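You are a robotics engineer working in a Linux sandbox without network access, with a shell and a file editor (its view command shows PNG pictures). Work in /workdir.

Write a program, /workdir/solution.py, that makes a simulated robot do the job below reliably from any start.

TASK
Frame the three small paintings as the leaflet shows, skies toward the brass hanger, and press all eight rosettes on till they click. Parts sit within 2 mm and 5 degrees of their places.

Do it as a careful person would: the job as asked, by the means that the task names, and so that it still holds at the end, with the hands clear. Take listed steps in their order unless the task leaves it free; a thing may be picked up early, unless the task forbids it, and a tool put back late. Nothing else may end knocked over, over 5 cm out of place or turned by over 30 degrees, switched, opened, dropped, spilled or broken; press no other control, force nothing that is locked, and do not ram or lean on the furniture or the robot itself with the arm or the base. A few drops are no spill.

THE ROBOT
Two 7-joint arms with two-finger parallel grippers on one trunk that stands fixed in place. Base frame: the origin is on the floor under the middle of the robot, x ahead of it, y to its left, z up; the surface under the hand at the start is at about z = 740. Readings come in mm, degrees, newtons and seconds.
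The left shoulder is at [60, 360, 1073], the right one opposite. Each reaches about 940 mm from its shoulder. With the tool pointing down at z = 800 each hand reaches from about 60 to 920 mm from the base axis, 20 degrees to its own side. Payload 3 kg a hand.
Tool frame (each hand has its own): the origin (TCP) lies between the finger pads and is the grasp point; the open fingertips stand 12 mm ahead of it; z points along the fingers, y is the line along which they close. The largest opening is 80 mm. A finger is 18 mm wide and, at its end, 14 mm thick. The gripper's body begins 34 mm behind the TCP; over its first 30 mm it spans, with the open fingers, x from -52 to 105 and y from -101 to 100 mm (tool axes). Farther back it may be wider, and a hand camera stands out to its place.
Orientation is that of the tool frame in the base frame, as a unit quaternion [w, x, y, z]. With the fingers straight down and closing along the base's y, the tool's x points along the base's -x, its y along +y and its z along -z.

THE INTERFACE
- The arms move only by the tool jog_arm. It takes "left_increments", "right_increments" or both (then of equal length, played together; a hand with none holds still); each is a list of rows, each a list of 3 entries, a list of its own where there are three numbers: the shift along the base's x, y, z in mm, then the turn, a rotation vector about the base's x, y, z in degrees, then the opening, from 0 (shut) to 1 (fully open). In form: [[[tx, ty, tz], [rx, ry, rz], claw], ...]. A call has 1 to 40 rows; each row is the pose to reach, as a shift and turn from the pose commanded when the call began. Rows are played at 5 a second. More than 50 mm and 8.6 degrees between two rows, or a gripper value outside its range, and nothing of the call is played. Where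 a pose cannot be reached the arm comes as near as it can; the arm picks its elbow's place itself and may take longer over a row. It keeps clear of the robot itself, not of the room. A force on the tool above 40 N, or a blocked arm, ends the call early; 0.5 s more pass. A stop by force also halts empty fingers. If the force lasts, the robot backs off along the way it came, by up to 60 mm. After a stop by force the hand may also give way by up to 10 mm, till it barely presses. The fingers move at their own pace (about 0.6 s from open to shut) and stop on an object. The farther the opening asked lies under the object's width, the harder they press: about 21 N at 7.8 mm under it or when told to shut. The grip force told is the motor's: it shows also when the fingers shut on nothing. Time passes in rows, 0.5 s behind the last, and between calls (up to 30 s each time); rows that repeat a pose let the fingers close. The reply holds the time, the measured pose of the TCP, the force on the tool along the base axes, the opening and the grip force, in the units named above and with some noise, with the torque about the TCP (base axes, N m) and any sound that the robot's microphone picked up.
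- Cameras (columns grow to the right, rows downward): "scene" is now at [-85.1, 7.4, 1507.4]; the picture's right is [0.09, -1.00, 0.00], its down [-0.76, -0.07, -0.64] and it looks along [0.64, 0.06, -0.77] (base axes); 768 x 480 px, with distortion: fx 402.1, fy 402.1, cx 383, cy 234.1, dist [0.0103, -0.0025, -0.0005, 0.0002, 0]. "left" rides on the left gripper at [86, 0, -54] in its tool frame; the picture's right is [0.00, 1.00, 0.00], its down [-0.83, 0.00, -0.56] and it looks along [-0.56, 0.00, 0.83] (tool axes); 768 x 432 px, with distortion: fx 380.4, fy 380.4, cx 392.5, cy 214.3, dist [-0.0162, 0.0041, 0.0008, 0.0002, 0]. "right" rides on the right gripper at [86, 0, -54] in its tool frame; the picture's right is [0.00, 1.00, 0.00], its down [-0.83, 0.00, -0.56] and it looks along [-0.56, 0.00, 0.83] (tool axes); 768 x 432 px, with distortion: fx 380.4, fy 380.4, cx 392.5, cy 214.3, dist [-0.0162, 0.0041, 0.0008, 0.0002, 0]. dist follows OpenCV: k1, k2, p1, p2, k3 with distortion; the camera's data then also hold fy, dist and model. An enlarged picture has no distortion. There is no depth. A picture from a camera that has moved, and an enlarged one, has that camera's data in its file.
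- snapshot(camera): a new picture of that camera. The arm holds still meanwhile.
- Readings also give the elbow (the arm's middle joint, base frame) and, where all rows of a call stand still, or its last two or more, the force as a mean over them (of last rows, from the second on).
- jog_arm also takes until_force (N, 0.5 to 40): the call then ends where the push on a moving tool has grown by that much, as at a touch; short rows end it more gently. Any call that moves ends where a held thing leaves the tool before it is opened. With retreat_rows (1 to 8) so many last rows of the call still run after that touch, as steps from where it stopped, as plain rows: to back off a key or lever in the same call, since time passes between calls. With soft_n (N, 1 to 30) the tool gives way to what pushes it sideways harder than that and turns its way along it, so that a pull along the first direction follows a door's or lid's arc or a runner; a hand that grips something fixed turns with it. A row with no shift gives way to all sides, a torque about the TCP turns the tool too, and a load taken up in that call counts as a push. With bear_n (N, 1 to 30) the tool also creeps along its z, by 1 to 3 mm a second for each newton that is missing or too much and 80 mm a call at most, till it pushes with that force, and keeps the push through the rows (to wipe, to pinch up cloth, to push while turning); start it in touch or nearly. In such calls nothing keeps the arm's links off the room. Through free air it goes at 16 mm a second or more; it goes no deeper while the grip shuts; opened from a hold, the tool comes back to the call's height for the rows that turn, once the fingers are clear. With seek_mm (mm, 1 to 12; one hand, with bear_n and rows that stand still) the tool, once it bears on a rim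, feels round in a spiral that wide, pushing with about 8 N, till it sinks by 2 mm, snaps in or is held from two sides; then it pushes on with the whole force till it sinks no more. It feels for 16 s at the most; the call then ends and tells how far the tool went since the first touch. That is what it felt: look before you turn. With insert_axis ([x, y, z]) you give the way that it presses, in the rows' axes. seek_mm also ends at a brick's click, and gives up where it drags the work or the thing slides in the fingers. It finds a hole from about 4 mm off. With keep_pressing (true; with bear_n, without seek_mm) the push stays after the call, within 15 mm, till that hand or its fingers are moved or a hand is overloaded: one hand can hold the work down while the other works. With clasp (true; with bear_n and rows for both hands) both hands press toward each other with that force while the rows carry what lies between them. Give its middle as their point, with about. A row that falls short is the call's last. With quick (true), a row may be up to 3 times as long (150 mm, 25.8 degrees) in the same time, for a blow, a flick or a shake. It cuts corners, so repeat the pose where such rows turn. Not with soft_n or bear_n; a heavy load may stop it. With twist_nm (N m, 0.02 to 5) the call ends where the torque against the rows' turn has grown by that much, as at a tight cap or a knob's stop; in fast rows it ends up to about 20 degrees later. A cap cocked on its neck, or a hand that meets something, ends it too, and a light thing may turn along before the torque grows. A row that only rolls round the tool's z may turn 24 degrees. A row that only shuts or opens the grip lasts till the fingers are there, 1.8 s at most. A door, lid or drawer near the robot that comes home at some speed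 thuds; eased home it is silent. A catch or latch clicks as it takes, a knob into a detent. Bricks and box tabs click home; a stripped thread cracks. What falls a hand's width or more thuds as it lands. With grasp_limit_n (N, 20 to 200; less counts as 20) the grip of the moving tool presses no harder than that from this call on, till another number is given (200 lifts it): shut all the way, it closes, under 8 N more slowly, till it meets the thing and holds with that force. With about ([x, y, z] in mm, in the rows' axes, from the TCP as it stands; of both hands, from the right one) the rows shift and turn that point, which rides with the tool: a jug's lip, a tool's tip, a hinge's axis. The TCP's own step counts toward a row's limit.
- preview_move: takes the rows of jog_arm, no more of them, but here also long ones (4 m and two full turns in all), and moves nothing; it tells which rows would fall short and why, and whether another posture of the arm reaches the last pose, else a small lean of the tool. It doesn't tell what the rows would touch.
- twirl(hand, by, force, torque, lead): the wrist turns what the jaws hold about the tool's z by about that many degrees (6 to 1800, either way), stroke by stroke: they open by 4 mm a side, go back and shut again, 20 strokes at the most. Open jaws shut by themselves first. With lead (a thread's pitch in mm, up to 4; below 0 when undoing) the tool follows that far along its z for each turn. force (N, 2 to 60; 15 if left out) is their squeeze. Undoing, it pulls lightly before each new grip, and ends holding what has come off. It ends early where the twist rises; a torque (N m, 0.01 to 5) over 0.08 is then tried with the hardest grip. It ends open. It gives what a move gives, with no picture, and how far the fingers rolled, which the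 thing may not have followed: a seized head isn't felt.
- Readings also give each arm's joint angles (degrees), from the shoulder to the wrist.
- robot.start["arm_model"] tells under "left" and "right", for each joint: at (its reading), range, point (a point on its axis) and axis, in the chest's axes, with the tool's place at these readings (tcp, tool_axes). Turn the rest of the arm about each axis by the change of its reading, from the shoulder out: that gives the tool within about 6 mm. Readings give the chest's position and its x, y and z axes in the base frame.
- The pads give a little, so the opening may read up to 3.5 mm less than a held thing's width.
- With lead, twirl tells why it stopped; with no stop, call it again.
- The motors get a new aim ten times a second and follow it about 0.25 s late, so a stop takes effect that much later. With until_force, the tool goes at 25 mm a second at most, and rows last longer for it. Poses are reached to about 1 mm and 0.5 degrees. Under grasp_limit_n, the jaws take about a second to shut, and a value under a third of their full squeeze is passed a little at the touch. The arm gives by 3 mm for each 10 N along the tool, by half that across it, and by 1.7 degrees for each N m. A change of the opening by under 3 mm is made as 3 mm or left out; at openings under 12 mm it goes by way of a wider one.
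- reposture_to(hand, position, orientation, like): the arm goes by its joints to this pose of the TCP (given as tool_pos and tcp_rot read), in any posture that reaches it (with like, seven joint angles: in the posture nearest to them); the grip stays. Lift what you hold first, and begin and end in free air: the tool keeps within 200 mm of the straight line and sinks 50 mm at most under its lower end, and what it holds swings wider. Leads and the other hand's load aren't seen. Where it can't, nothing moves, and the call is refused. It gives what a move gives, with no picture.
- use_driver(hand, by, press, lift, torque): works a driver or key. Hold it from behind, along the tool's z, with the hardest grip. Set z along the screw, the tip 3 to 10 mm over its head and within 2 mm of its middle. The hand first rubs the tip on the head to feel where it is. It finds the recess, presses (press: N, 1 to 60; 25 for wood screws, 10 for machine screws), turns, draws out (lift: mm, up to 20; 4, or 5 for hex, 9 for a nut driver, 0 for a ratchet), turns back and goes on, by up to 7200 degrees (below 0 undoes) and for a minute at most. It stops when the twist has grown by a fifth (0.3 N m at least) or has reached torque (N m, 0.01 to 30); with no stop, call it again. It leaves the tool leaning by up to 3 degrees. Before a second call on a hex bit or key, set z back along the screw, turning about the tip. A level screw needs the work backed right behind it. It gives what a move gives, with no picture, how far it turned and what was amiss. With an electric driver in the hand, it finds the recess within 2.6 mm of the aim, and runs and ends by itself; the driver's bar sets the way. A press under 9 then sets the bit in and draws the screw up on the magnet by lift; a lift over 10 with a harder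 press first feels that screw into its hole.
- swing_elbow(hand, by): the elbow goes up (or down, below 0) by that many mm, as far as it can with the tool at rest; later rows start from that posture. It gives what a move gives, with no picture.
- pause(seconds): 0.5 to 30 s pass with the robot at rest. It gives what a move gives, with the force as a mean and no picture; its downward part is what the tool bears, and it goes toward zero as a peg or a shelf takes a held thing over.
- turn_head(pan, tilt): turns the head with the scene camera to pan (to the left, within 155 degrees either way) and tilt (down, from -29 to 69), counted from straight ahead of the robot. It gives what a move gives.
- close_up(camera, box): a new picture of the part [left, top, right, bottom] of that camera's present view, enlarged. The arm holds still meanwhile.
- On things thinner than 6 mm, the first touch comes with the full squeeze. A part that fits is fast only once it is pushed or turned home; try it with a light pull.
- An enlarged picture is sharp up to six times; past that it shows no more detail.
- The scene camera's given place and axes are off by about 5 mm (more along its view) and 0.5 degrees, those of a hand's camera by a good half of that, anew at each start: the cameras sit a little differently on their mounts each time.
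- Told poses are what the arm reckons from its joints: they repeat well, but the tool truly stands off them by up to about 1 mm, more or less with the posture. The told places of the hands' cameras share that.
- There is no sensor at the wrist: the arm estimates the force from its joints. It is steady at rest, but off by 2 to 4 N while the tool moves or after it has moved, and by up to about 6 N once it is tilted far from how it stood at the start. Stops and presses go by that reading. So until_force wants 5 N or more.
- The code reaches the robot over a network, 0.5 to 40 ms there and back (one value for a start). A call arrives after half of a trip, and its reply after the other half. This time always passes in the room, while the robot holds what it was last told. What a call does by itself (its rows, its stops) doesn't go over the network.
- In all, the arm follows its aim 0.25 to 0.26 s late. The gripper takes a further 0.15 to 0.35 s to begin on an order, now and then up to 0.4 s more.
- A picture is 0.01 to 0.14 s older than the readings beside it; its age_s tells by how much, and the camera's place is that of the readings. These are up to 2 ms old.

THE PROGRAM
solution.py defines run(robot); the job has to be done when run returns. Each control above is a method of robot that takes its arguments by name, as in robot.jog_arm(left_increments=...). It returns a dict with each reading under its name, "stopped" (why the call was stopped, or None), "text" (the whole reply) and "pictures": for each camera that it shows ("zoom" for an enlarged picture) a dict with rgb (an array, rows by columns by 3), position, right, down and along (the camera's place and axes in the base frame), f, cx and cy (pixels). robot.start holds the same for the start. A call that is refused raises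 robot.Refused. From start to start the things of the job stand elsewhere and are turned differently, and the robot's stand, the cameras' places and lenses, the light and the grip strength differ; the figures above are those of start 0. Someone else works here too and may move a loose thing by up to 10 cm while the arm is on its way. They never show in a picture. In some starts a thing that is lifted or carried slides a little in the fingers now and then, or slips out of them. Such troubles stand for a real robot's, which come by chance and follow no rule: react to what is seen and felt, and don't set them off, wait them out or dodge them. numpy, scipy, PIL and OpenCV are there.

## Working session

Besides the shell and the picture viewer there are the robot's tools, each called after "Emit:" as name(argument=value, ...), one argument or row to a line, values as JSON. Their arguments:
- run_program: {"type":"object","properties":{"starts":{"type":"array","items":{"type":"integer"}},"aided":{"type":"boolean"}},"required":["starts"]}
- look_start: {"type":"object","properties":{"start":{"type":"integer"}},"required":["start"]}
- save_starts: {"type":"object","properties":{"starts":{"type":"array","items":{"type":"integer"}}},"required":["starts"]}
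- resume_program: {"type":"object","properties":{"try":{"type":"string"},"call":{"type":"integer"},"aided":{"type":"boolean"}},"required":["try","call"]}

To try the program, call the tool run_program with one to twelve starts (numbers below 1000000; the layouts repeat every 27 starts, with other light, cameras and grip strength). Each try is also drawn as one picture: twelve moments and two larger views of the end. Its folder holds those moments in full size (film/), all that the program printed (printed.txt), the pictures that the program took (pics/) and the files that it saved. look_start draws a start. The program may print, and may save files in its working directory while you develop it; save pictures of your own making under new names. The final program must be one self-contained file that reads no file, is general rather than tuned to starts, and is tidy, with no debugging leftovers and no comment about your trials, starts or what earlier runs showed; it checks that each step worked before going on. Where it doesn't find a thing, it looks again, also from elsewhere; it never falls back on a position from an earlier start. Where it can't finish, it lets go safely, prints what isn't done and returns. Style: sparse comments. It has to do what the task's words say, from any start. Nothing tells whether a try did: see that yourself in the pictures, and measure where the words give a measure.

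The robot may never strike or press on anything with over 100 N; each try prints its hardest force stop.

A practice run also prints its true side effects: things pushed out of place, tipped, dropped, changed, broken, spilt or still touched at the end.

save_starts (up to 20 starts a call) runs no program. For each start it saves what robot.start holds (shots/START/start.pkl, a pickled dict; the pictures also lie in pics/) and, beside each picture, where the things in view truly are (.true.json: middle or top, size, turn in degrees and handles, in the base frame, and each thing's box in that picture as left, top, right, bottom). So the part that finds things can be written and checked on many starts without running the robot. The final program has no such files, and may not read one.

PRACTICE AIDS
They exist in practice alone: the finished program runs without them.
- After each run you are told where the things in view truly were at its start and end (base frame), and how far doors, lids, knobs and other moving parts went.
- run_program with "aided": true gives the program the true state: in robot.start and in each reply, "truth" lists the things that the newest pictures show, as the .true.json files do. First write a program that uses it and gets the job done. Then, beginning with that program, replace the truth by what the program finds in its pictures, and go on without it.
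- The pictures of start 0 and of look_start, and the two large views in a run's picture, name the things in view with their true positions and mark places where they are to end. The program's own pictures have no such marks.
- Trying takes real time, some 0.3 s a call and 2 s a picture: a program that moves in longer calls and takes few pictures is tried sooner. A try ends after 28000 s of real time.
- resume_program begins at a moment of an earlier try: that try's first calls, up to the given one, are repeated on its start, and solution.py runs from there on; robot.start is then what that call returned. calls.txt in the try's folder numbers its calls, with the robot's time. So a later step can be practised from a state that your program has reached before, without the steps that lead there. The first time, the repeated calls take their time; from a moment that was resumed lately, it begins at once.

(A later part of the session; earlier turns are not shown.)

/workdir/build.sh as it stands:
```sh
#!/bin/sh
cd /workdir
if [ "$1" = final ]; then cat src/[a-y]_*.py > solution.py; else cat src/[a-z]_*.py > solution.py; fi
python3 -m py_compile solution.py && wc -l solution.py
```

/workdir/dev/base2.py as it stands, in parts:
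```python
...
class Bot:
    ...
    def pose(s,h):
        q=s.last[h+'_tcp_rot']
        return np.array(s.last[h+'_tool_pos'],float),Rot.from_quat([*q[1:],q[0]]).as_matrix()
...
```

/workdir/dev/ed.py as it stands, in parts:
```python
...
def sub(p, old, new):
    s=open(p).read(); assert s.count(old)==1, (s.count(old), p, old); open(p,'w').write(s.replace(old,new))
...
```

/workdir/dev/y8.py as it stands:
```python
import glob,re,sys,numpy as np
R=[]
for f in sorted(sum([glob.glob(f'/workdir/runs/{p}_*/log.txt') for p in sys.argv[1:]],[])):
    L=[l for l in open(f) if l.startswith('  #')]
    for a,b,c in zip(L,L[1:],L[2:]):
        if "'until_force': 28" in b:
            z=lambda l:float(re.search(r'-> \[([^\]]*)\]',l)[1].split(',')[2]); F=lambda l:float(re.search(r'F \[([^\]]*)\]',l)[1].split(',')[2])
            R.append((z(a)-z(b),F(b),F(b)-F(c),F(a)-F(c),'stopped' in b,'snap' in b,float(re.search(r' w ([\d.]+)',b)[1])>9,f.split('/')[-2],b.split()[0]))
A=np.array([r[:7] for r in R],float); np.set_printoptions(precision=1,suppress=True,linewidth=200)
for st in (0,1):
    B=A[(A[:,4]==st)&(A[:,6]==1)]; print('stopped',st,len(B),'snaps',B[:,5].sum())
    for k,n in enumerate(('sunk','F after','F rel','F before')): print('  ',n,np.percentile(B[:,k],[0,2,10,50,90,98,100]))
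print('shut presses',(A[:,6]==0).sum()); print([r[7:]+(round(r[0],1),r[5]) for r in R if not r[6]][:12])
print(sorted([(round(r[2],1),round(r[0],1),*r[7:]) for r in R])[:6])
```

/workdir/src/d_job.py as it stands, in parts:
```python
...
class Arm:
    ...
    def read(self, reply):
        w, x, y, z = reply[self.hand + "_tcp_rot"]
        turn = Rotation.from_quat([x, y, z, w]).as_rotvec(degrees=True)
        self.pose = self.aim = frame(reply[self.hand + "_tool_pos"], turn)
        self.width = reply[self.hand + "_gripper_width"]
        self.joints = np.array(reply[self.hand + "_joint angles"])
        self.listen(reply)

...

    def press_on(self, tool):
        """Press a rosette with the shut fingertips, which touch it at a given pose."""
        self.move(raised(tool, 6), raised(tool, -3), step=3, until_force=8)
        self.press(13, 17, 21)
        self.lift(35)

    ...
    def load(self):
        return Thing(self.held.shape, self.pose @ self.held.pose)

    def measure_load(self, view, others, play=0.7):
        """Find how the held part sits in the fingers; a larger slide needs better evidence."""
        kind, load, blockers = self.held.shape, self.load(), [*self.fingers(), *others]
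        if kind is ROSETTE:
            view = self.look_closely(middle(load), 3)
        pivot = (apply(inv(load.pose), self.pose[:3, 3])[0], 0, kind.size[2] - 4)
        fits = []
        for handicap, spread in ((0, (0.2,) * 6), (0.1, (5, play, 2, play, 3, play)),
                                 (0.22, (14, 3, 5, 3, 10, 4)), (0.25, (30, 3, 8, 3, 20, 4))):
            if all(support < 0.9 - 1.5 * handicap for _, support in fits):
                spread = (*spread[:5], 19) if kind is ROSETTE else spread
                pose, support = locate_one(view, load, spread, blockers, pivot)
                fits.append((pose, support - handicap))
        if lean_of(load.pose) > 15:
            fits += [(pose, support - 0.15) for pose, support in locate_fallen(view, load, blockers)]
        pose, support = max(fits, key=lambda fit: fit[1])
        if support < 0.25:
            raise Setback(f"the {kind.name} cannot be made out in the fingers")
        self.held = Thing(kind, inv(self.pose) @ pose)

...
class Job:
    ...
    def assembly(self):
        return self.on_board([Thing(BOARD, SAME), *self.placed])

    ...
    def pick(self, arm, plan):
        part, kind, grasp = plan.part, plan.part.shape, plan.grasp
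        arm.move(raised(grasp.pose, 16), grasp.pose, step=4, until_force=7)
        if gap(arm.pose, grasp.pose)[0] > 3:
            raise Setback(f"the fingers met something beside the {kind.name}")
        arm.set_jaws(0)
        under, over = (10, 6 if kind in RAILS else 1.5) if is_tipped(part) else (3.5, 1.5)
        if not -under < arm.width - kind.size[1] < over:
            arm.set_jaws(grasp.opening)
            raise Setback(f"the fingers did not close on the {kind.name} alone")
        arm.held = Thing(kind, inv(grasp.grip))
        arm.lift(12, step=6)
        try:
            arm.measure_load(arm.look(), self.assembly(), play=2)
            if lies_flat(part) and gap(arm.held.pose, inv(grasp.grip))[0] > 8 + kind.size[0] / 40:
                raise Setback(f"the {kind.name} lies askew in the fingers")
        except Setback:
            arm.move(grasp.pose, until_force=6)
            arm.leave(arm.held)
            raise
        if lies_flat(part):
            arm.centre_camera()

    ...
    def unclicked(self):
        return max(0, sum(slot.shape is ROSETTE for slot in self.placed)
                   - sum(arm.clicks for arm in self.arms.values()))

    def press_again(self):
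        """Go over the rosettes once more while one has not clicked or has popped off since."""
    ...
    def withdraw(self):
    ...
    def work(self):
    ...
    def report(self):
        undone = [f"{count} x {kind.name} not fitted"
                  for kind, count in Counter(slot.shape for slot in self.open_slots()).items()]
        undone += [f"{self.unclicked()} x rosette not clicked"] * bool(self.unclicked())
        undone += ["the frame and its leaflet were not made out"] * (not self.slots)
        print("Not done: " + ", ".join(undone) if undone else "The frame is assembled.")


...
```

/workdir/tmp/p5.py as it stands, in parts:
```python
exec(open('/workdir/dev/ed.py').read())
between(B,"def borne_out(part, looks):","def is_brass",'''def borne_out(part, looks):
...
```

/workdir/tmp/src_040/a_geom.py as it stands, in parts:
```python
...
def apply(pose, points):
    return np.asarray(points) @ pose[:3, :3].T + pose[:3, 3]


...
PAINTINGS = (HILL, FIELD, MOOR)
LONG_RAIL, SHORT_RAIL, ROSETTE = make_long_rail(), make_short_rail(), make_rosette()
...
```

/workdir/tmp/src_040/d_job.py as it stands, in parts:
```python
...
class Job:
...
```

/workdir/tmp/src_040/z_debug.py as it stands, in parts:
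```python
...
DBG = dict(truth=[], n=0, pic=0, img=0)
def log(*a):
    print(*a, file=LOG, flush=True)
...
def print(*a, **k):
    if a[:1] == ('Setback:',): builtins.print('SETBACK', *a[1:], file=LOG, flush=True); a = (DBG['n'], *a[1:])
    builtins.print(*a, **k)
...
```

```bash
cd /workdir && cat > dev/z2.py <<'EOF'
import pickle,numpy as np
np.set_printoptions(precision=2,suppress=True,linewidth=200)
R=pickle.load(open('/workdir/tmp/z1.pkl','rb'))
A=np.array([r[2] for r in R])
err=np.hypot(A[...,1],A[...,2])+.6*np.abs(A[...,4])
for k in range(6): print(k,'q',np.percentile(A[:,k,0],[5,25,50]),'err',np.percentile(err[:,k],[50,90,97,100]),(err[:,k]>2.5).sum())
def choose(levels,stop=True):
    out=[]
    for a,e in zip(A,err):
        fits=[]
        for k,h in levels:
            if all(s<.9-1.5*h for s,_ in fits): fits.append((a[k,0]-h,e[k]))
        out.append(max(fits)[1])
    return np.array(out)
for lv in ([(0,0),(1,.1),(4,.22),(5,.25)],[(0,0),(2,.1),(4,.22),(5,.25)],[(0,0),(3,.1),(4,.22),(5,.25)],[(0,0),(2,.05),(4,.15),(5,.2)],[(0,0),(1,.05),(2,.07),(4,.12),(5,.15)],[(0,0),(1,.1),(2,.1),(4,.12),(5,.15)],[(0,0),(1,.03),(2,.03),(4,.05),(5,.05)]):
    e=choose(lv); print(lv,np.percentile(e,[50,90,97,100]),(e>2).sum(),(e>2.5).sum())
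e=choose([(0,0),(1,.1),(4,.22),(5,.25)])
for i in np.where(e>2)[0]: print(R[i][0],R[i][1],'q',A[i,:,0],'err',err[i])
EOF
python3 dev/z2.py
```

```text
0 q [0.31 0.59 0.76] err [1.6  3.09 3.78 6.08] 66
1 q [0.62 0.75 0.86] err [1.74 2.98 3.99 6.55] 71
2 q [0.64 0.79 0.88] err [1.89 3.19 3.9  7.48] 81
3 q [0.64 0.8  0.88] err [1.79 3.09 4.27 7.32] 74
4 q [0.66 0.79 0.88] err [1.9  3.63 5.09 7.74] 95
5 q [0.64 0.77 0.88] err [ 1.94  3.64  5.98 23.78] 95
[(0, 0), (1, 0.1), (4, 0.22), (5, 0.25)] [1.73 3.11 3.8  6.18] 115 71
[(0, 0), (2, 0.1), (4, 0.22), (5, 0.25)] [1.75 2.98 3.72 6.08] 116 71
[(0, 0), (3, 0.1), (4, 0.22), (5, 0.25)] [1.72 2.98 3.8  6.08] 113 70
[(0, 0), (2, 0.05), (4, 0.15), (5, 0.2)] [1.75 3.11 3.77 6.08] 119 76
[(0, 0), (1, 0.05), (2, 0.07), (4, 0.12), (5, 0.15)] [1.75 3.09 3.85 6.08] 117 71
[(0, 0), (1, 0.1), (2, 0.1), (4, 0.12), (5, 0.15)] [1.73 3.13 3.94 6.2 ] 115 74
[(0, 0), (1, 0.03), (2, 0.03), (4, 0.05), (5, 0.05)] [1.73 3.13 4.18 7.48] 117 74
040_start62 96 q [0.43 0.88 0.88 0.95 0.95 0.86] err [1.04 2.14 2.17 1.69 1.7  2.18]
040_start62 98 q [0.93 0.86 0.91 0.89 0.89 0.89] err [2.12 2.35 2.05 2.13 2.14 2.1 ]
040_start62 102 q [0.88 0.88 0.86 0.84 0.82 0.84] err [2.32 2.1  2.39 2.36 2.59 2.4 ]
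040_start63 40 q [0.9  0.89 0.95 0.93 0.93 0.93] err [2.47 2.58 2.79 2.79 2.75 2.75]
040_start63 43 q [0.86 0.88 0.88 0.88 0.84 0.89] err [2.56 2.74 2.71 2.69 3.04 2.66]
040_start63 45 q [0.85 0.89 0.86 0.84 0.84 0.89] err [2.25 2.15 2.13 2.12 2.65 2.11]
040_start63 49 q [0.69 0.66 0.73 0.73 0.67 0.75] err [2.72 2.99 5.22 5.16 5.1  4.05]
040_start63 68 q [0.98 0.97 0.97 0.98 0.98 0.97] err [2.75 2.63 2.61 2.62 2.61 2.6 ]
040_start65 69 q [0.41 0.61 0.91 0.91 0.91 0.91] err [1.62 0.77 2.56 2.55 2.56 2.56]
040_start65 239 q [0.86 0.88 0.86 0.9  0.88 0.9 ] err [2.15 2.21 2.23 2.2  2.23 2.19]
040_start65 243 q [0.49 0.49 0.96 0.96 0.85 0.96] err [1.54 1.84 2.94 2.94 2.81 2.95]
040_start65 245 q [0.97 0.97 0.97 0.97 0.97 0.97] err [2.49 2.49 2.49 2.49 2.49 2.49]
040_start65 249 q [0.82 0.85 0.83 0.83 0.83 0.83] err [2.81 2.68 2.68 2.68 2.67 2.68]
040_start66 41 q [0.75 0.97 0.98 0.98 0.97 0.98] err [3.19 3.12 3.09 3.09 3.13 3.09]
040_start66 44 q [0.05 0.63 0.88 0.88 0.84 0.88] err [3.15 3.29 2.81 2.82 2.83 2.81]
040_start66 46 q [0.59 0.86 0.86 0.85 0.86 0.85] err [3.64 3.17 3.13 3.13 3.12 3.12]
040_start66 48 q [0.81 0.81 0.81 0.81 0.82 0.75] err [2.62 2.58 2.52 2.58 2.55 3.15]
040_start66 52 q [0.58 0.63 0.63 0.64 0.66 0.57] err [2.4  3.03 2.91 2.98 2.73 4.89]
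040_start66 92 q [0.39 0.46 0.78 0.82 0.85 0.91] err [1.44 2.09 3.2  2.65 4.08 3.45]
040_start66 94 q [0.83 0.83 0.89 0.89 0.78 0.83] err [2.95 2.95 3.04 3.03 3.97 2.96]
040_start66 98 q [0.67 0.85 0.85 0.87 0.89 0.89] err [3.75 3.79 3.72 3.53 3.52 3.52]
040_start66 103 q [0.57 0.89 0.89 0.89 0.89 0.87] err [3.79 3.67 3.59 3.6  3.59 4.47]
040_start66 108 q [0.76 0.81 0.85 0.81 0.87 0.84] err [2.91 2.95 3.62 3.1  3.7  2.93]
040_start66 112 q [0.55 0.61 0.61 0.51 0.63 0.64] err [2.83 2.87 2.87 3.6  6.44 6.29]
040_start67 39 q [0.81 0.83 0.85 0.84 0.85 0.85] err [2.06 2.04 2.   2.02 2.   1.98]
040_start67 42 q [0.92 0.95 0.95 0.95 0.95 0.94] err [2.09 2.08 2.08 2.08 2.07 2.08]
040_start67 46 q [0.79 0.79 0.82 0.82 0.82 0.79] err [2.58 2.64 2.64 2.65 2.64 2.66]
040_start67 67 q [0.96 0.97 0.97 0.97 0.97 0.97] err [2.26 2.03 2.03 2.03 2.04 2.03]
040_start68 96 q [0.9  0.98 0.98 0.97 0.98 0.98] err [2.67 2.75 2.76 2.7  2.7  2.7 ]
040_start69 43 q [0.4  0.42 0.93 0.78 0.91 0.92] err [0.84 1.61 2.02 1.67 2.13 2.02]
040_start69 45 q [0.9  0.93 0.93 0.93 0.93 0.95] err [2.3  2.12 2.02 2.04 2.03 1.96]
040_start69 49 q [0.62 0.67 0.69 0.68 0.75 0.65] err [2.36 2.17 2.16 2.4  4.76 5.06]
040_start69 77 q [0.97 0.93 0.91 0.97 0.91 0.93] err [2.65 2.7  2.71 2.71 2.7  2.72]
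040_start69 81 q [0.71 0.72 0.71 0.74 0.75 0.63] err [2.03 3.1  2.14 3.09 3.03 3.03]
040_start69 102 q [0.89 0.96 0.93 0.93 0.95 0.92] err [2.77 2.58 2.56 2.56 2.57 2.62]
040_start71 77 q [0.69 0.79 0.78 0.77 0.84 0.67] err [2.07 4.28 2.52 4.91 3.95 7.82]
040_start71 119 q [0.93 0.92 0.92 0.92 0.92 0.92] err [2.02 2.01 2.01 2.   2.01 2.01]
040_start73 43 q [0.42 0.48 0.8  0.8  0.78 0.8 ] err [1.92 3.   2.38 2.4  2.38 2.38]
040_start73 45 q [0.78 0.78 0.78 0.78 0.78 0.76] err [2.47 2.31 2.34 2.46 2.4  2.93]
040_start73 49 q [0.85 0.84 0.84 0.85 0.78 0.85] err [2.55 2.5  2.51 2.5  3.23 2.52]
040_start73 69 q [0.38 0.75 0.9  0.89 0.89 0.9 ] err [2.11 2.87 2.74 2.74 2.73 2.73]
040_start73 105 q [0.9  0.93 0.93 0.92 0.93 0.93] err [2.07 2.25 2.26 2.26 2.26 2.26]
042_start64 44 q [0.34 0.49 0.81 0.84 0.73 0.76] err [2.25 2.92 2.86 2.84 3.25 3.11]
042_start64 46 q [0.76 0.8  0.78 0.75 0.8  0.76] err [3.1  3.32 3.15 3.15 3.78 3.14]
042_start64 50 q [0.52 0.67 0.62 0.63 0.62 0.54] err [2.72 2.44 2.49 2.46 4.44 7.76]
042_start64 70 q [0.34 0.72 0.77 0.8  0.67 0.74] err [1.53 2.53 2.63 2.62 3.41 2.61]
042_start67 42 q [0.95 0.93 0.81 0.93 0.93 0.93] err [2.75 2.63 3.26 2.57 2.54 2.54]
042_start67 44 q [0.92 0.93 0.92 0.92 0.93 0.93] err [2.48 2.71 2.73 2.72 2.72 2.72]
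042_start67 48 q [0.71 0.79 0.72 0.79 0.74 0.8 ] err [2.27 2.97 2.95 3.   3.05 2.96]
042_start67 69 q [0.93 0.96 0.96 0.96 0.96 0.97] err [2.44 2.49 2.49 2.49 2.49 2.49]
042_start67 76 q [0.57 0.62 0.66 0.66 0.66 0.66] err [2.29 2.3  2.3  2.29 2.3  2.3 ]
042_start75 44 q [0.19 0.95 0.89 0.89 0.93 0.96] err [1.38 2.41 2.35 2.33 2.43 2.45]
042_start75 46 q [0.95 0.95 0.95 0.95 0.89 0.93] err [2.15 2.48 2.23 2.23 2.25 2.65]
042_start75 50 q [0.67 0.67 0.69 0.61 0.7  0.64] err [2.73 2.4  2.57 2.85 3.58 8.47]
042_start75 104 q [0.83 0.82 0.76 0.83 0.82 0.83] err [4.8  4.82 5.19 4.43 4.76 4.43]
042_start75 108 q [0.52 0.69 0.66 0.69 0.79 0.71] err [4.26 4.17 2.11 4.12 2.21 3.77]
042_start75 113 q [0.6  0.85 0.8  0.82 0.85 0.85] err [3.79 3.61 5.17 5.1  3.77 3.71]
042_start75 118 q [0.7  0.92 0.85 0.94 0.89 0.94] err [3.6  4.02 3.68 3.99 3.05 3.98]
042_start75 122 q [0.6  0.82 0.8  0.8  0.84 0.74] err [3.65 3.77 2.26 3.33 3.53 2.44]
042_start75 127 q [0.59 0.84 0.88 0.84 0.91 0.87] err [3.74 3.59 4.41 3.55 2.06 2.65]
042_start75 132 q [0.88 0.85 0.86 0.85 0.85 0.87] err [3.78 3.71 3.65 3.29 2.58 3.58]
042_start75 134 q [0.85 0.86 0.9  0.9  0.88 0.94] err [3.72 3.6  3.41 3.2  4.33 3.17]
042_start75 137 q [0.65 0.84 0.83 0.79 0.77 0.86] err [3.57 3.41 3.84 2.65 2.13 3.77]
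042_start75 142 q [0.48 0.76 0.82 0.8  0.82 0.84] err [3.25 3.57 3.19 3.26 1.7  2.3 ]
042_start76 80 q [0.82 0.85 0.85 0.81 0.84 0.85] err [2.06 2.   1.99 1.74 1.74 1.99]
042_start76 130 q [0.61 0.66 0.89 0.89 0.89 0.89] err [3.14 2.52 1.22 1.21 1.22 1.23]
042_start77 46 q [0.78 0.76 0.84 0.8  0.84 0.77] err [2.18 2.21 3.11 2.24 3.15 3.84]
042_start77 50 q [0.55 0.66 0.62 0.62 0.58 0.56] err [2.37 2.06 3.43 2.08 5.52 3.29]
042_start77 71 q [0.5  0.8  0.85 0.85 0.79 0.85] err [1.85 2.58 2.33 2.31 2.03 2.32]
042_start77 101 q [0.96 0.93 0.93 0.93 0.93 0.95] err [2.68 2.7  2.7  2.71 2.72 2.72]
042_start77 106 q [0.93 0.93 0.93 0.93 0.93 0.93] err [2.08 2.16 2.16 2.16 2.16 2.16]
042_start78 40 q [0.53 0.83 0.97 0.97 0.97 0.97] err [1.3  2.52 2.56 2.56 2.57 2.55]
042_start78 45 q [0.89 0.9  0.9  0.9  0.9  0.9 ] err [2.13 2.22 2.22 2.23 2.23 2.23]
042_start78 68 q [0.73 0.9  0.9  0.9  0.94 0.9 ] err [1.91 3.29 3.26 3.3  3.35 3.31]
042_start78 72 q [0.44 0.84 0.86 0.86 0.83 0.85] err [2.61 2.17 2.13 2.29 2.05 1.95]
042_start78 74 q [0.81 0.8  0.76 0.85 0.8  0.85] err [2.54 2.94 3.68 2.4  2.97 2.37]
042_start78 76 q [0.82 0.8  0.83 0.8  0.82 0.67] err [3.08 3.1  3.25 3.16 3.26 6.01]
042_start78 80 q [0.63 0.73 0.68 0.71 0.72 0.83] err [2.75 2.74 3.06 6.29 6.47 4.21]
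042_start78 85 q [0.6  0.64 0.61 0.64 0.65 0.73] err [2.63 2.68 2.86 2.72 2.63 3.11]
042_start78 109 q [0.1  0.77 0.93 0.95 0.93 0.91] err [0.68 2.59 1.51 1.89 2.63 1.55]
042_start79 43 q [0.56 0.92 0.92 0.93 0.95 0.81] err [2.16 2.45 2.42 2.48 2.47 2.81]
042_start79 47 q [0.66 0.68 0.8  0.73 0.8  0.69] err [2.49 2.75 1.95 2.8  1.93 3.29]
042_start79 99 q [0.43 0.67 0.94 0.93 0.93 0.93] err [0.64 2.08 1.89 1.89 1.89 1.89]
042_start80 49 q [0.34 0.62 0.84 0.84 0.84 0.84] err [2.92 4.22 2.69 2.68 2.71 2.71]
042_start80 51 q [0.86 0.88 0.88 0.88 0.88 0.88] err [2.8  2.94 2.94 2.94 2.94 2.94]
042_start80 55 q [0.7  0.7  0.64 0.69 0.68 0.69] err [2.81 2.7  4.53 2.7  2.71 2.68]
042_start80 75 q [0.62 0.79 0.79 0.79 0.79 0.83] err [2.69 2.74 2.75 2.75 2.75 3.11]
042_start80 78 q [0.4  0.63 0.69 0.7  0.68 0.69] err [3.12 6.18 3.65 4.07 4.01 4.19]
042_start80 80 q [0.62 0.67 0.74 0.63 0.64 0.68] err [5.78 6.55 3.13 5.4  7.74 5.1 ]
042_start80 82 q [0.62 0.64 0.64 0.64 0.63 0.66] err [5.86 6.47 6.03 5.56 6.97 7.5 ]
042_start80 86 q [0.66 0.67 0.7  0.68 0.69 0.68] err [6.08 5.75 7.48 7.32 7.33 7.38]
042_start80 142 q [0.84 0.86 0.89 0.88 0.89 0.8 ] err [3.48 3.45 3.59 3.55 3.59 5.01]
042_start80 146 q [0.68 0.8  0.79 0.79 0.73 0.73] err [3.33 2.8  2.8  2.81 6.28 6.31]
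042_start81 40 q [0.6  0.78 0.74 0.87 0.84 0.73] err [2.84 2.47 2.41 2.45 2.4  2.41]
042_start81 73 q [0.53 0.76 0.9  0.93 0.92 0.93] err [0.43 2.11 1.94 1.94 1.93 1.94]
042_start81 102 q [0.67 0.75 0.73 0.78 0.73 0.81] err [2.94 2.08 2.59 1.97 4.81 1.85]
042_start81 124 q [0.42 0.77 0.95 0.93 0.95 0.95] err [1.14 2.31 1.5  1.49 1.51 1.51]
042_start82 40 q [1.   1.   0.99 0.99 0.99 0.99] err [2.6  2.53 2.52 2.52 2.52 2.52]
042_start82 43 q [0.22 0.63 0.69 0.69 0.68 0.64] err [1.93 2.27 2.71 3.64 2.7  2.25]
042_start82 72 q [0.49 0.74 0.97 0.97 0.97 0.97] err [1.38 3.12 2.14 2.14 2.14 2.14]
042_start82 74 q [0.76 0.96 0.72 0.97 0.72 0.97] err [3.49 2.1  3.63 2.09 3.66 2.09]
042_start82 76 q [0.76 0.95 0.72 0.96 0.96 0.96] err [3.26 2.19 3.61 2.2  2.2  2.2 ]
042_start82 80 q [0.78 0.95 0.96 0.96 0.96 0.96] err [2.63 1.73 1.74 1.74 1.74 1.74]
042_start82 85 q [0.58 0.88 0.88 0.88 0.88 0.88] err [2.61 2.41 2.42 2.42 2.41 2.41]
042_start82 141 q [0.43 0.92 0.96 0.94 0.85 0.96] err [0.53 2.21 2.32 2.35 2.58 2.7 ]
042_start82 143 q [0.92 0.96 0.96 0.94 0.92 0.9 ] err [3.49 2.38 2.29 2.3  2.18 2.33]
042_start82 145 q [0.84 0.92 0.94 0.94 0.94 0.88] err [3.   1.93 1.89 1.89 1.86 3.33]
042_start82 149 q [0.86 0.92 0.92 0.92 0.92 0.92] err [3.53 2.7  2.74 2.77 2.72 2.78]
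042_start82 154 q [0.88 0.92 0.92 0.92 0.9  0.92] err [3.8  2.95 2.83 2.85 3.02 2.86]
042_start82 159 q [0.84 0.98 0.9  0.94 0.86 0.94] err [3.86 2.85 2.69 2.75 2.3  2.68]
042_start82 163 q [0.84 0.88 0.84 0.83 0.84 0.79] err [3.41 2.65 2.47 4.29 2.46 4.59]
042_start83 43 q [0.55 0.79 0.79 0.77 0.8  0.73] err [2.15 2.49 2.53 2.54 2.34 2.3 ]
042_start83 72 q [0.43 0.62 0.88 0.88 0.87 0.88] err [1.16 1.64 2.   2.02 2.54 2.01]
042_start83 74 q [0.65 0.84 0.86 0.86 0.84 0.86] err [2.34 2.41 2.42 2.42 2.42 2.42]
042_start83 83 q [0.88 0.86 0.86 0.88 0.88 0.89] err [2.52 2.45 2.44 2.44 2.45 2.6 ]
```

```bash
cd /workdir && python3 - <<'EOF'
exec(open('/workdir/dev/ed.py').read())
sub(D,'''    def measure_load(self, view, others, play=0.7):''','''    def measure_load(self, view, others, fresh=False):''')
sub(D,'''        pivot = (apply(inv(load.pose), self.pose[:3, 3])[0], 0, kind.size[2] - 4)
        fits = []
''','''        pivot = (apply(inv(load.pose), self.pose[:3, 3])[0], 0, kind.size[2] - 4)
        play = 2 if fresh or kind in PAINTINGS else 0.7
        fits = []
''')
sub(D,'''self.assembly(), play=2)''','''self.assembly(), fresh=True)''')
EOF
./build.sh; cat dev/ed.py; cat exp.sh; cat exp/e21.py
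```

```text
1916 solution.py
A,B,C,D,Z=['/workdir/src/'+n for n in('a_geom.py','b_vision.py','c_plan.py','d_job.py','z_debug.py')]
def sub(p, old, new):
    s=open(p).read(); assert s.count(old)==1, (s.count(old), p, old); open(p,'w').write(s.replace(old,new))
def between(p,a,b,new):
    s=open(p).read(); i=s.index(a); j=s.index(b,i); open(p,'w').write(s[:i]+new+s[j:])
#!/bin/sh
cd /workdir
cat src/[a-y]_*.py src/z_debug.py "$1" > solution.py
cat >> solution.py <<'F'

def run(robot):
    try: experiment(Spy(robot))
    except Exception: log(traceback.format_exc()); print('EXC', traceback.format_exc()[-300:])
F
python3 -m py_compile solution.py

class Dropper:
    """Opens the jaws in mid-carry now and then."""
    def __init__(s, robot, p): s.r = robot; s.start = robot.start; s.Refused = robot.Refused; s.p = p; s.job = None; s.armed = False
    def __getattr__(s, name): return getattr(s.r, name)
    def jog_arm(s, **kw):
        h = 'left' if 'left_increments' in kw else 'right'
        arm, rows = s.job.arms[h], kw[h + '_increments']
        if s.armed and arm.held and len(kw) == 1 and len(rows) >= 5:
            s.armed = False
            k = int(s.rng.integers(1, len(rows) + 1)) if s.rng.random() < .5 else len(rows) - int(s.rng.integers(1, 5))
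            w = min(1, (arm.width + 14) / 80)
            rows = rows[:k] + [[r[0], r[1], w] for r in (rows[k:] + rows[-1:] * 3)[:3]]
            r = s.r.jog_arm(**{h + '_increments': rows})
            s.r.jog_arm(**{h + '_increments': [[[0, 0, 25], [0, 0, 0], w]] * 2})
            log('INJECTED DROP', arm.held.shape.name, r[h + '_tool_pos'])
            return s.r.jog_arm(**{h + '_increments': [[[0, 0, 0], [0, 0, 0], 0]] * 4})
        return s.r.jog_arm(**kw)

def experiment(robot):
    robot = Dropper(robot, 0.5)
    job = robot.job = Job(robot)
    robot.rng = np.random.default_rng(int(robot.start['left_tool_pos'][0] * 10))
    pick = job.pick
    last = [-1]
    def picked(arm, plan):
        pick(arm, plan)
        if plan.act == 'fit' and last[0] != len(job.placed):
            last[0] = len(job.placed)
            robot.armed = robot.rng.random() < robot.p
    job.pick = picked
    t0 = time.time()
    job.work(); job.report()
    log('END %.0fs calls %d' % (time.time() - t0, DBG['n']))
```

```bash
cd /workdir && cat > exp/e27.py <<'EOF'

def experiment(robot):
    job = Job(robot)
    snap_on = job.snap_on
    rng = np.random.default_rng(int(robot.start['left_tool_pos'][0] * 10))
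    skip = set(rng.choice(8, 2, replace=False).tolist())
    def lazy(arm, held):
        k = sum(s.shape is ROSETTE for s in job.placed)
        if k in skip:
            log('SKIPPED PRESS', k)
            arm.press = lambda *a: None
            arm.press_on = lambda *a: None
        try: snap_on(arm, held)
        finally:
            arm.__dict__.pop('press', None); arm.__dict__.pop('press_on', None)
    job.snap_on = lazy
    t0 = time.time()
    job.work(); print('before', job.unclicked()); log('AGAIN'); job.press_again(); job.withdraw(); job.report()
    log('END %.0fs calls %d' % (time.time() - t0, DBG['n']))
EOF
./exp.sh exp/e27.py && echo ok
```

```text
ok
```

Emit:
run_program(
  starts=[78,80,75,82],
  aided=true,
)

```text
start 78: the program ran to its end; ended at 979 s after 625 calls; force stops 2, the hardest at 44 N; side effects: none; picture: runs/043_start78/film.png
truly, at the start (base frame, mm): small hill painting middle [615.0, -156.0, 744.0], turned 23.0 degrees; small field painting middle [743.0, -381.0, 744.0], turned -26.0 degrees; small moor painting middle [780.0, -241.0, 744.0], turned -123.0 degrees; long frame rail middle [501.0, 513.0, 749.0], turned -117.0 degrees; long frame rail middle [613.0, 455.0, 749.0], turned -90.0 degrees; short frame rail middle [568.0, 111.0, 749.0], turned 91.0 degrees; short frame rail middle [401.0, 237.0, 749.0], turned 86.0 degrees; short frame rail middle [745.0, 339.0, 749.0], turned -16.0 degrees; short frame rail middle [802.0, 503.0, 749.0], turned -154.0 degrees; brass rosette middle [659.0, -314.0, 747.0], turned 56.0 degrees; brass rosette middle [525.0, 42.0, 747.0], turned -144.0 degrees; brass rosette middle [563.0, -13.0, 747.0], turned -112.0 degrees; brass rosette middle [366.0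, -135.0, 747.0], turned 134.0 degrees; brass rosette middle [747.0, -111.0, 747.0], turned 114.0 degrees; brass rosette middle [779.0, 57.0, 747.0], turned 6.0 degrees; brass rosette middle [591.0, -276.0, 747.0], turned -32.0 degrees
truly, at the end (base frame, mm): small hill painting middle [661.0, 205.0, 750.0], turned -90.0 degrees; small field painting middle [660.0, 130.0, 750.0], turned -90.0 degrees; small moor painting middle [661.0, 55.0, 750.0], turned -90.0 degrees; long frame rail middle [610.0, 130.0, 758.0], turned 90.0 degrees; long frame rail middle [710.0, 130.0, 758.0], turned -90.0 degrees; short frame rail middle [661.0, 17.0, 758.0], turned -180.0 degrees; short frame rail middle [660.0, 92.0, 758.0], turned -180.0 degrees; short frame rail middle [661.0, 242.0, 758.0], turned 0.0 degrees; short frame rail middle [660.0, 167.0, 758.0], turned -180.0 degrees; brass rosette middle [610.0, 93.0, 774.0], turned 83.0 degrees; brass rosette middle [610.0, 243.0, 774.0], turned -163.0 degrees; brass rosette middle [710.0, 243.0, 774.0], turned -126.0 degrees; brass rosette middle [610.0, 168.0, 774.0], turned 160.0 degrees; brass rosette middle [710.0, 18.0, 774.0], turned 130.0 degrees; brass rosette middle [710.0, 168.0, 774.0], turned 21.0 degrees; brass rosette middle [610.0, 18.0, 774.0], turned -23.0 degrees
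before 2
The frame is assembled.

start 80: the program ran to its end; ended at 1060 s after 647 calls; force stops 0; side effects: none; picture: runs/043_start80/film.png
truly, at the start (base frame, mm): small hill painting middle [648.0, -353.0, 744.0], turned 22.0 degrees; small field painting middle [472.0, -240.0, 744.0], turned -29.0 degrees; small moor painting middle [455.0, -28.0, 744.0], turned 3.0 degrees; long frame rail middle [479.0, 341.0, 749.0], turned -94.0 degrees; long frame rail middle [596.0, 310.0, 749.0], turned -82.0 degrees; short frame rail middle [735.0, 295.0, 749.0], turned -23.0 degrees; short frame rail middle [761.0, 397.0, 749.0], turned 1.0 degrees; short frame rail middle [819.0, 561.0, 749.0], turned 170.0 degrees; short frame rail middle [755.0, 470.0, 749.0], turned 15.0 degrees; brass rosette middle [815.0, -183.0, 747.0], turned 180.0 degrees; brass rosette middle [872.0, -283.0, 747.0], turned -107.0 degrees; brass rosette middle [568.0, -211.0, 747.0], turned -99.0 degrees; brass rosette middle [666.0, -161.0, 747.0], turned 78.0 degrees; brass rosette middle [496.0, 54.0, 747.0], turned -129.0 degrees; brass rosette middle [612.0, -10.0, 747.0], turned -123.0 degrees; brass rosette middle [610.0, -97.0, 747.0], turned -37.0 degrees
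truly, at the end (base frame, mm): small hill painting middle [710.0, 156.0, 750.0], turned -90.0 degrees; small field painting middle [711.0, 81.0, 750.0], turned -90.0 degrees; small moor painting middle [711.0, 6.0, 750.0], turned -90.0 degrees; long frame rail middle [661.0, 81.0, 758.0], turned -90.0 degrees; long frame rail middle [761.0, 81.0, 758.0], turned -90.0 degrees; short frame rail middle [711.0, 118.0, 758.0], turned 0.0 degrees; short frame rail middle [711.0, 43.0, 758.0], turned 0.0 degrees; short frame rail middle [710.0, 193.0, 758.0], turned 180.0 degrees; short frame rail middle [711.0, -32.0, 758.0], turned 0.0 degrees; brass rosette middle [760.0, -32.0, 774.0], turned 161.0 degrees; brass rosette middle [660.0, 118.0, 774.0], turned -73.0 degrees; brass rosette middle [760.0, 43.0, 774.0], turned -91.0 degrees; brass rosette middle [660.0, 43.0, 774.0], turned 52.0 degrees; brass rosette middle [760.0, 193.0, 774.0], turned -122.0 degrees; brass rosette middle [660.0, 193.0, 774.0], turned -116.0 degrees; brass rosette middle [760.0, 118.0, 774.0], turned -17.0 degrees
103 the right arm did not get there: stopped in row 3 (right hand): the held thing left the tool; the commanded pose is now the measured one
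before 2
The frame is assembled.

start 75: the program ran to its end; ended at 1091 s after 696 calls; force stops 1, the hardest at 45 N; side effects: none; picture: runs/043_start75/film.png
truly, at the start (base frame, mm): small hill painting middle [502.0, 115.0, 744.0], turned -35.0 degrees; small field painting middle [595.0, -269.0, 744.0], turned 8.0 degrees; small moor painting middle [639.0, -139.0, 744.0], turned 105.0 degrees; long frame rail middle [563.0, 339.0, 749.0], turned -113.0 degrees; long frame rail middle [860.0, 404.0, 749.0], turned 177.0 degrees; short frame rail middle [732.0, 282.0, 749.0], turned 171.0 degrees; short frame rail middle [734.0, 347.0, 749.0], turned -3.0 degrees; short frame rail middle [818.0, 541.0, 749.0], turned 4.0 degrees; short frame rail middle [901.0, 472.0, 749.0], turned -8.0 degrees; brass rosette middle [588.0, 143.0, 747.0], turned 113.0 degrees; brass rosette middle [627.0, -439.0, 747.0], turned 154.0 degrees; brass rosette middle [609.0, 28.0, 747.0], turned 51.0 degrees; brass rosette middle [812.0, -378.0, 747.0], turned -94.0 degrees; brass rosette middle [834.0, -59.0, 747.0], turned -150.0 degrees; brass rosette middle [665.0, -354.0, 747.0], turned 123.0 degrees; brass rosette middle [827.0, -167.0, 747.0], turned -13.0 degrees
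truly, at the end (base frame, mm): small hill painting middle [711.0, 156.0, 750.0], turned -90.0 degrees; small field painting middle [711.0, 81.0, 750.0], turned -91.0 degrees; small moor painting middle [711.0, 5.0, 750.0], turned -90.0 degrees; long frame rail middle [661.0, 80.0, 758.0], turned -90.0 degrees; long frame rail middle [761.0, 81.0, 758.0], turned 90.0 degrees; short frame rail middle [710.0, -32.0, 758.0], turned 180.0 degrees; short frame rail middle [710.0, 43.0, 758.0], turned 0.0 degrees; short frame rail middle [710.0, 118.0, 758.0], turned 0.0 degrees; short frame rail middle [710.0, 193.0, 758.0], turned 0.0 degrees; brass rosette middle [760.0, 193.0, 774.0], turned 127.0 degrees; brass rosette middle [761.0, -32.0, 774.0], turned 153.0 degrees; brass rosette middle [660.0, 193.0, 774.0], turned 60.0 degrees; brass rosette middle [660.0, 43.0, 774.0], turned -91.0 degrees; brass rosette middle [760.0, 43.0, 774.0], turned -143.0 degrees; brass rosette middle [661.0, -32.0, 774.0], turned 121.0 degrees; brass rosette middle [660.0, 118.0, 774.0], turned -3.0 degrees
67 the hill painting is not where it was
363 the short rail does not go in
before 2
The frame is assembled.

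start 82: the program ran to its end; ended at 968 s after 653 calls; force stops 1, the hardest at 44 N; side effects: none; picture: runs/043_start82/film.png
truly, at the start (base frame, mm): small hill painting middle [868.0, -358.0, 744.0], turned 98.0 degrees; small field painting middle [499.0, -421.0, 744.0], turned 152.0 degrees; small moor painting middle [477.0, -274.0, 744.0], turned 24.0 degrees; long frame rail middle [458.0, 284.0, 749.0], turned -2.0 degrees; long frame rail middle [455.0, 98.0, 749.0], turned -62.0 degrees; short frame rail middle [697.0, 150.0, 749.0], turned 4.0 degrees; short frame rail middle [786.0, 238.0, 749.0], turned 15.0 degrees; short frame rail middle [821.0, 356.0, 749.0], turned 7.0 degrees; short frame rail middle [527.0, 411.0, 749.0], turned 92.0 degrees; brass rosette middle [565.0, -134.0, 747.0], turned 168.0 degrees; brass rosette middle [562.0, -262.0, 747.0], turned 157.0 degrees; brass rosette middle [678.0, -198.0, 747.0], turned 128.0 degrees; brass rosette middle [759.0, -417.0, 747.0], turned -11.0 degrees; brass rosette middle [727.0, -246.0, 747.0], turned -122.0 degrees; brass rosette middle [588.0, -361.0, 747.0], turned 59.0 degrees; brass rosette middle [786.0, -283.0, 747.0], turned 80.0 degrees
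truly, at the end (base frame, mm): small hill painting middle [660.0, 56.0, 750.0], turned -90.0 degrees; small field painting middle [660.0, -19.0, 750.0], turned -90.0 degrees; small moor painting middle [661.0, -94.0, 750.0], turned -89.0 degrees; long frame rail middle [710.0, -19.0, 758.0], turned -90.0 degrees; long frame rail middle [610.0, -19.0, 758.0], turned -90.0 degrees; short frame rail middle [661.0, -132.0, 758.0], turned -180.0 degrees; short frame rail middle [660.0, -57.0, 758.0], turned 0.0 degrees; short frame rail middle [660.0, 93.0, 758.0], turned 0.0 degrees; short frame rail middle [660.0, 18.0, 758.0], turned -180.0 degrees; brass rosette middle [710.0, 93.0, 774.0], turned -160.0 degrees; brass rosette middle [710.0, 18.0, 774.0], turned 163.0 degrees; brass rosette middle [611.0, -132.0, 774.0], turned 53.0 degrees; brass rosette middle [610.0, 93.0, 774.0], turned -1.0 degrees; brass rosette middle [610.0, 18.0, 774.0], turned -125.0 degrees; brass rosette middle [610.0, -57.0, 774.0], turned 56.0 degrees; brass rosette middle [710.0, -57.0, 774.0], turned 53.0 degrees
before 2
The frame is assembled.
```

```bash
cd /workdir && python3 dev/y8.py 043; grep -n "pop" runs/043_*/log.txt | cut -c1-220; grep -n "force\b.*N\|44 N\|45 N" runs/043_*/log.txt | grep -v "until_force" | cut -c1-260 | head; for s in 78 80; do echo == $s; sed -n '/AGAIN/,$p' runs/043_start$s/log.txt | cut -c1-190 | grep -v "rep" | head -30; done
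```

```text
stopped 0 15 snaps 13.0
   sunk [0.8 0.9 1.2 1.5 2.8 3.1 3.2]
   F after [1.8 2.  2.9 5.9 7.1 9.1 9.8]
   F rel [1.8 1.9 2.3 5.3 7.4 8.4 8.7]
   F before [-0.4  0.4  2.7  4.2  6.2  7.3  7.6]
stopped 1 9 snaps 8.0
   sunk [0.8 0.8 1.  1.3 1.4 1.6 1.6]
   F after [-0.3 -0.2  0.3  3.3  4.6  5.2  5.3]
   F rel [0.8 0.8 1.  3.  4.9 5.3 5.4]
   F before [ 0.3  0.3  0.4  0.6  5.9 11.7 13.2]
shut presses 57
[('043_start75', '#436', 1.3, True), ('043_start75', '#560', 1.4, True), ('043_start75', '#657', 1.5, True), ('043_start75', '#662', 0.1, False), ('043_start75', '#663', 0.0, False), ('043_start75', '#664', -0.4, False), ('043_start75', '#674', 0.0, False), ('043_start75', '#675', 0.0, False), ('043_start75', '#676', 0.7, False), ('043_start75', '#685', 0.1, False), ('043_start75', '#686', 0.0, False), ('043_start75', '#687', 0.0, False)]
[(-2.9, 0.0, '043_start75', '#675'), (-2.8, 0.2, '043_start82', '#617'), (-2.4, 0.0, '043_start80', '#626'), (-2.1, -0.1, '043_start78', '#588'), (-1.8, -0.2, '043_start82', '#624'), (-1.1, -0.1, '043_start82', '#631')]
== 78
AGAIN
  #566 jog_ r n3 [0. 0. 0.]  -> [713.6, 93.9, 828.8] w 0.0 F [-3.6, -0.5, -0.7] t 841.9 
  #567 jog_ r n4 [ -4.12  -2.81 -25.23]  -> [709.4, 91.6, 802.7] w 0.0 F [-1.4, 0.3, 0.5] t 843.2 
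  #568 jog_ r n6 [  0.08  -0.51 -12.13] {'until_force': 8} -> [709.7, 91.2, 794.0] w 0.0 F [-3.4, -2.3, 6.0] t 845.0 
  #569 jog_ r n9 [ 0.22  0.11 -1.07] {'until_force': 28} -> [709.7, 91.2, 794.0] w 0.0 F [-4.4, -3.1, 8.0] t 847.5 
  #570 jog_ r n9 [0. 0. 0.] {'until_force': 28} -> [709.7, 91.2, 794.0] w 0.0 F [-4.5, -3.1, 8.0] t 850.1 
  #571 jog_ r n9 [0. 0. 0.] {'until_force': 28} -> [710.4, 90.9, 794.3] w 0.0 F [-3.7, -2.3, 4.6] t 851.9 stopped in row 6 (right hand): the force on the tool changed by as much as was asked
  #572 jog_ r n3 [ 0.  0. 35.]  -> [710.3, 91.5, 827.4] w 0.0 F [-0.7, -0.8, -1.1] t 853.0 
  #573 jog_ r n3 [ 0.   0.  32.6]  -> [710.5, 91.5, 860.2] w 0.0 F [-1.0, -0.8, -0.3] t 854.1 
  #574 jog_ r n26 [-231.09 -475.32   89.62]  -> [478.8, -384.0, 950.0] w 80.1 F [-2.3, -0.6, -0.7] t 860.5 
  #575 jog_ r n15 [-128.8 -266.    50. ]  -> [350.2, -650.4, 1000.6] w 80.1 F [-1.0, -0.1, -0.7] t 864.0 
  #576 jog_ l n3 [0. 0. 0.]  -> [349.9, 650.4, 999.5] w 0.0 F [-0.1, 0.3, 0.5] t 865.8 
  #577 jog_ l n26 [ 309.31 -416.62 -168.17]  -> [659.2, 233.6, 831.0] w 0.0 F [-1.3, -1.3, 1.1] t 871.6 
  #578 jog_ l n5 [ 49.5  -66.47 -26.58]  -> [708.5, 167.6, 805.1] w 0.0 F [-0.9, -0.8, 0.5] t 873.1 
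  #579 jog_ l n6 [  0.2   -0.47 -13.68] {'until_force': 8} -> [708.0, 166.5, 793.0] w 0.0 F [-1.6, -0.2, 6.0] t 874.9 
  #580 jog_ l n9 [-0.7  -0.63 -2.92] {'until_force': 28} -> [708.0, 166.5, 792.9] w 0.0 F [-4.2, 1.4, 12.4] t 877.3 
  #581 jog_ l n9 [ 0.   0.  -0.1] {'until_force': 28} -> [708.0, 166.5, 792.9] w 0.0 F [-4.5, 1.6, 12.7] t 880.0 
  #582 jog_ l n9 [0. 0. 0.] {'until_force': 28} -> [709.2, 166.3, 793.2] w 0.0 F [-1.1, -0.5, 7.2] t 881.6 stopped in row 6 (left hand): the force on the tool passed its limit at 42 N (the r
  #583 jog_ l n3 [ 0.  0. 35.]  -> [708.4, 166.7, 827.0] w 0.0 F [-1.8, -0.6, 1.3] t 882.8 
  #584 jog_ l n3 [0. 0. 0.]  -> [708.5, 166.6, 827.0] w 0.0 F [-1.5, -0.6, 1.1] t 883.9 
  #585 jog_ l n7 [-97.61   0.36 -22.42]  -> [611.3, 167.3, 804.1] w 0.0 F [-1.1, 0.3, 1.7] t 885.9 
  #586 jog_ l n6 [ -0.41  -0.34 -12.52] {'until_force': 8} -> [611.0, 166.8, 792.8] w 0.0 F [0.1, 0.7, 4.1] t 887.6 
  #587 jog_ l n9 [ 0.11 -0.16 -3.28] {'until_force': 28} -> [611.1, 166.7, 792.7] w 0.0 F [-2.9, 1.8, 11.1] t 890.1 
  #588 jog_ l n9 [ 0.1 -0.1 -0.1] {'until_force': 28} -> [612.1, 167.0, 792.8] w 0.0 F [-1.5, 0.5, 5.4] t 891.9 stopped in row 6 (left hand): the force on the tool changed by as much as was 
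  #589 jog_ l n9 [ 0.   0.  -4.5] {'until_force': 28} -> [612.6, 167.2, 792.8] w 0.0 F [-3.4, 0.2, 7.5] t 893.2 stopped in row 3 (left hand): the force on the tool changed by as much as was 
  #590 jog_ l n3 [ 0.  0. 35.]  -> [612.6, 166.7, 826.5] w 0.0 F [-0.7, 0.4, 1.8] t 894.4 
  #591 jog_ l n3 [ 0.   0.  33.5]  -> [612.7, 166.9, 859.9] w 0.0 F [-0.8, -2.2, 1.3] t 895.5 
  #592 jog_ l n26 [-252.6   464.52  134.71]  -> [360.2, 631.2, 994.6] w 80.1 F [-1.3, 0.4, 2.8] t 902.5 
  #593 jog_ l n2 [-10.2  18.8   5.4]  -> [349.7, 650.5, 1000.1] w 80.1 F [-1.3, 0.1, 1.5] t 903.4 
  #594 jog_ r n3 [0. 0. 0.]  -> [350.6, -649.9, 1000.5] w 0.0 F [-1.1, -0.4, -2.1] t 905.3 
== 80
AGAIN
  #601 jog_ r n3 [0. 0. 0.]  -> [664.6, 120.3, 829.4] w 0.0 F [0.8, 0.2, 0.1] t 944.8 
  #602 jog_ r n4 [ -4.87  -3.97 -25.14]  -> [660.1, 116.8, 804.7] w 0.0 F [0.4, 0.2, 0.2] t 946.1 
  #603 jog_ r n6 [ -0.37  -0.47 -13.44] {'until_force': 8} -> [659.5, 115.9, 793.7] w 0.0 F [-1.0, -1.0, 5.4] t 947.8 
  #604 jog_ r n9 [-0.23 -0.43 -2.06] {'until_force': 28} -> [659.5, 115.9, 793.6] w 0.0 F [-0.5, -2.0, 8.3] t 950.3 
  #605 jog_ r n9 [ 0.   0.  -0.1] {'until_force': 28} -> [659.5, 116.0, 793.6] w 0.0 F [-0.5, -2.0, 8.5] t 952.9 
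  #606 jog_ r n9 [0.  0.1 0. ] {'until_force': 28} -> [660.1, 116.1, 794.0] w 0.0 F [-1.5, -1.8, 5.1] t 954.6 stopped in row 6 (right hand): the force on the tool changed by as much as was a
  #607 jog_ r n3 [ 0.  0. 35.]  -> [660.1, 116.3, 827.6] w 0.0 F [0.1, 1.0, 0.0] t 955.7 
  #608 jog_ r n3 [ 0.   0.  32.4]  -> [659.7, 116.0, 860.2] w 0.0 F [0.1, -0.5, 1.0] t 956.9 
  #609 jog_ r n26 [-198.53 -491.03   89.62]  -> [461.5, -374.3, 950.0] w 79.7 F [0.4, -0.8, -0.3] t 963.4 
  #610 jog_ r n15 [-111.5 -275.7   50. ]  -> [350.0, -650.4, 999.6] w 79.7 F [0.7, 0.0, 0.7] t 967.0 
  #612 jog_ l n3 [0. 0. 0.]  -> [349.9, 650.1, 999.9] w 0.0 F [-0.9, -0.6, 0.1] t 970.1 
  #613 jog_ l n26 [ 292.3  -433.07 -139.48]  -> [642.4, 216.9, 859.9] w 0.0 F [1.5, 2.5, 1.0] t 975.9 
  #614 jog_ l n11 [ 116.72 -173.09  -55.27]  -> [758.1, 44.1, 804.9] w 0.0 F [0.5, -1.0, 1.5] t 978.6 
  #615 jog_ l n6 [  1.02  -0.29 -13.27] {'until_force': 8} -> [760.3, 42.8, 794.6] w 0.0 F [-1.4, 1.0, 6.1] t 980.3 
  #616 jog_ l n9 [ 1.18 -1.01 -1.53] {'until_force': 28} -> [761.4, 42.3, 793.8] w 0.0 F [-1.6, 2.0, 7.6] t 982.8  heard: snap
  #617 jog_ l n3 [ 1.1 -0.5 38.7]  -> [762.3, 41.8, 828.8] w 0.0 F [0.1, -1.0, -0.4] t 983.9 
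  #618 jog_ l n3 [ 0.   0.  31.2]  -> [762.5, 42.1, 860.2] w 0.0 F [1.3, -1.4, 0.0] t 985.0 
  #619 jog_ l n26 [-303.31  446.99  102.79]  -> [459.0, 489.4, 963.3] w 79.7 F [1.0, -2.9, 0.9] t 991.4 
  #620 jog_ l n10 [-109.   160.6   36.7]  -> [349.9, 649.7, 999.6] w 79.7 F [1.3, 1.0, 2.2] t 993.9 
  #621 jog_ r n3 [0. 0. 0.]  -> [349.9, -650.0, 1000.0] w 0.0 F [0.2, 1.0, 0.1] t 995.8 
  #622 jog_ r n26 [ 236.69  467.93 -147.67]  -> [586.1, -181.5, 852.4] w 0.0 F [0.6, -0.7, 0.1] t 1001.6 
  #623 jog_ r n9 [ 76.23 149.17 -47.32]  -> [662.4, -32.3, 805.0] w 0.0 F [0.2, -0.5, -0.3] t 1003.9 
  #624 jog_ r n6 [ -0.07  -0.03 -12.92] {'until_force': 8} -> [663.2, -33.0, 793.0] w 0.0 F [-0.3, -0.6, 1.6] t 1005.6 
  #625 jog_ r n9 [ 0.87 -0.67 -3.58] {'until_force': 28} -> [664.1, -32.9, 792.9] w 0.0 F [-1.2, -0.9, 3.6] t 1007.5 stopped in row 6 (right hand): the force on the tool changed by as much a
  #626 jog_ r n9 [ 0.   0.  -4.5] {'until_force': 28} -> [664.2, -33.0, 792.9] w 0.0 F [-0.5, -1.4, 4.4] t 1008.9 stopped in row 4 (right hand): the force on the tool changed by as much as w
  #627 jog_ r n9 [ 0.   0.  -4.5] {'until_force': 28} -> [664.1, -33.2, 792.9] w 0.0 F [-4.3, -2.4, 6.8] t 1010.4 stopped in row 4 (right hand): the force on the tool changed by as much as w
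  #628 jog_ r n3 [ 0.  0. 35.]  -> [664.9, -33.0, 827.0] w 0.0 F [-0.1, -0.2, -0.9] t 1011.5 
  #629 jog_ r n3 [0. 0. 0.]  -> [665.0, -32.9, 827.1] w 0.0 F [-0.2, -0.2, -0.8] t 1012.6 
  #630 jog_ r n10 [ 95.18   2.1  -22.04]  -> [759.7, -30.4, 805.1] w 0.0 F [-0.3, -0.2, 0.9] t 1015.2 
```

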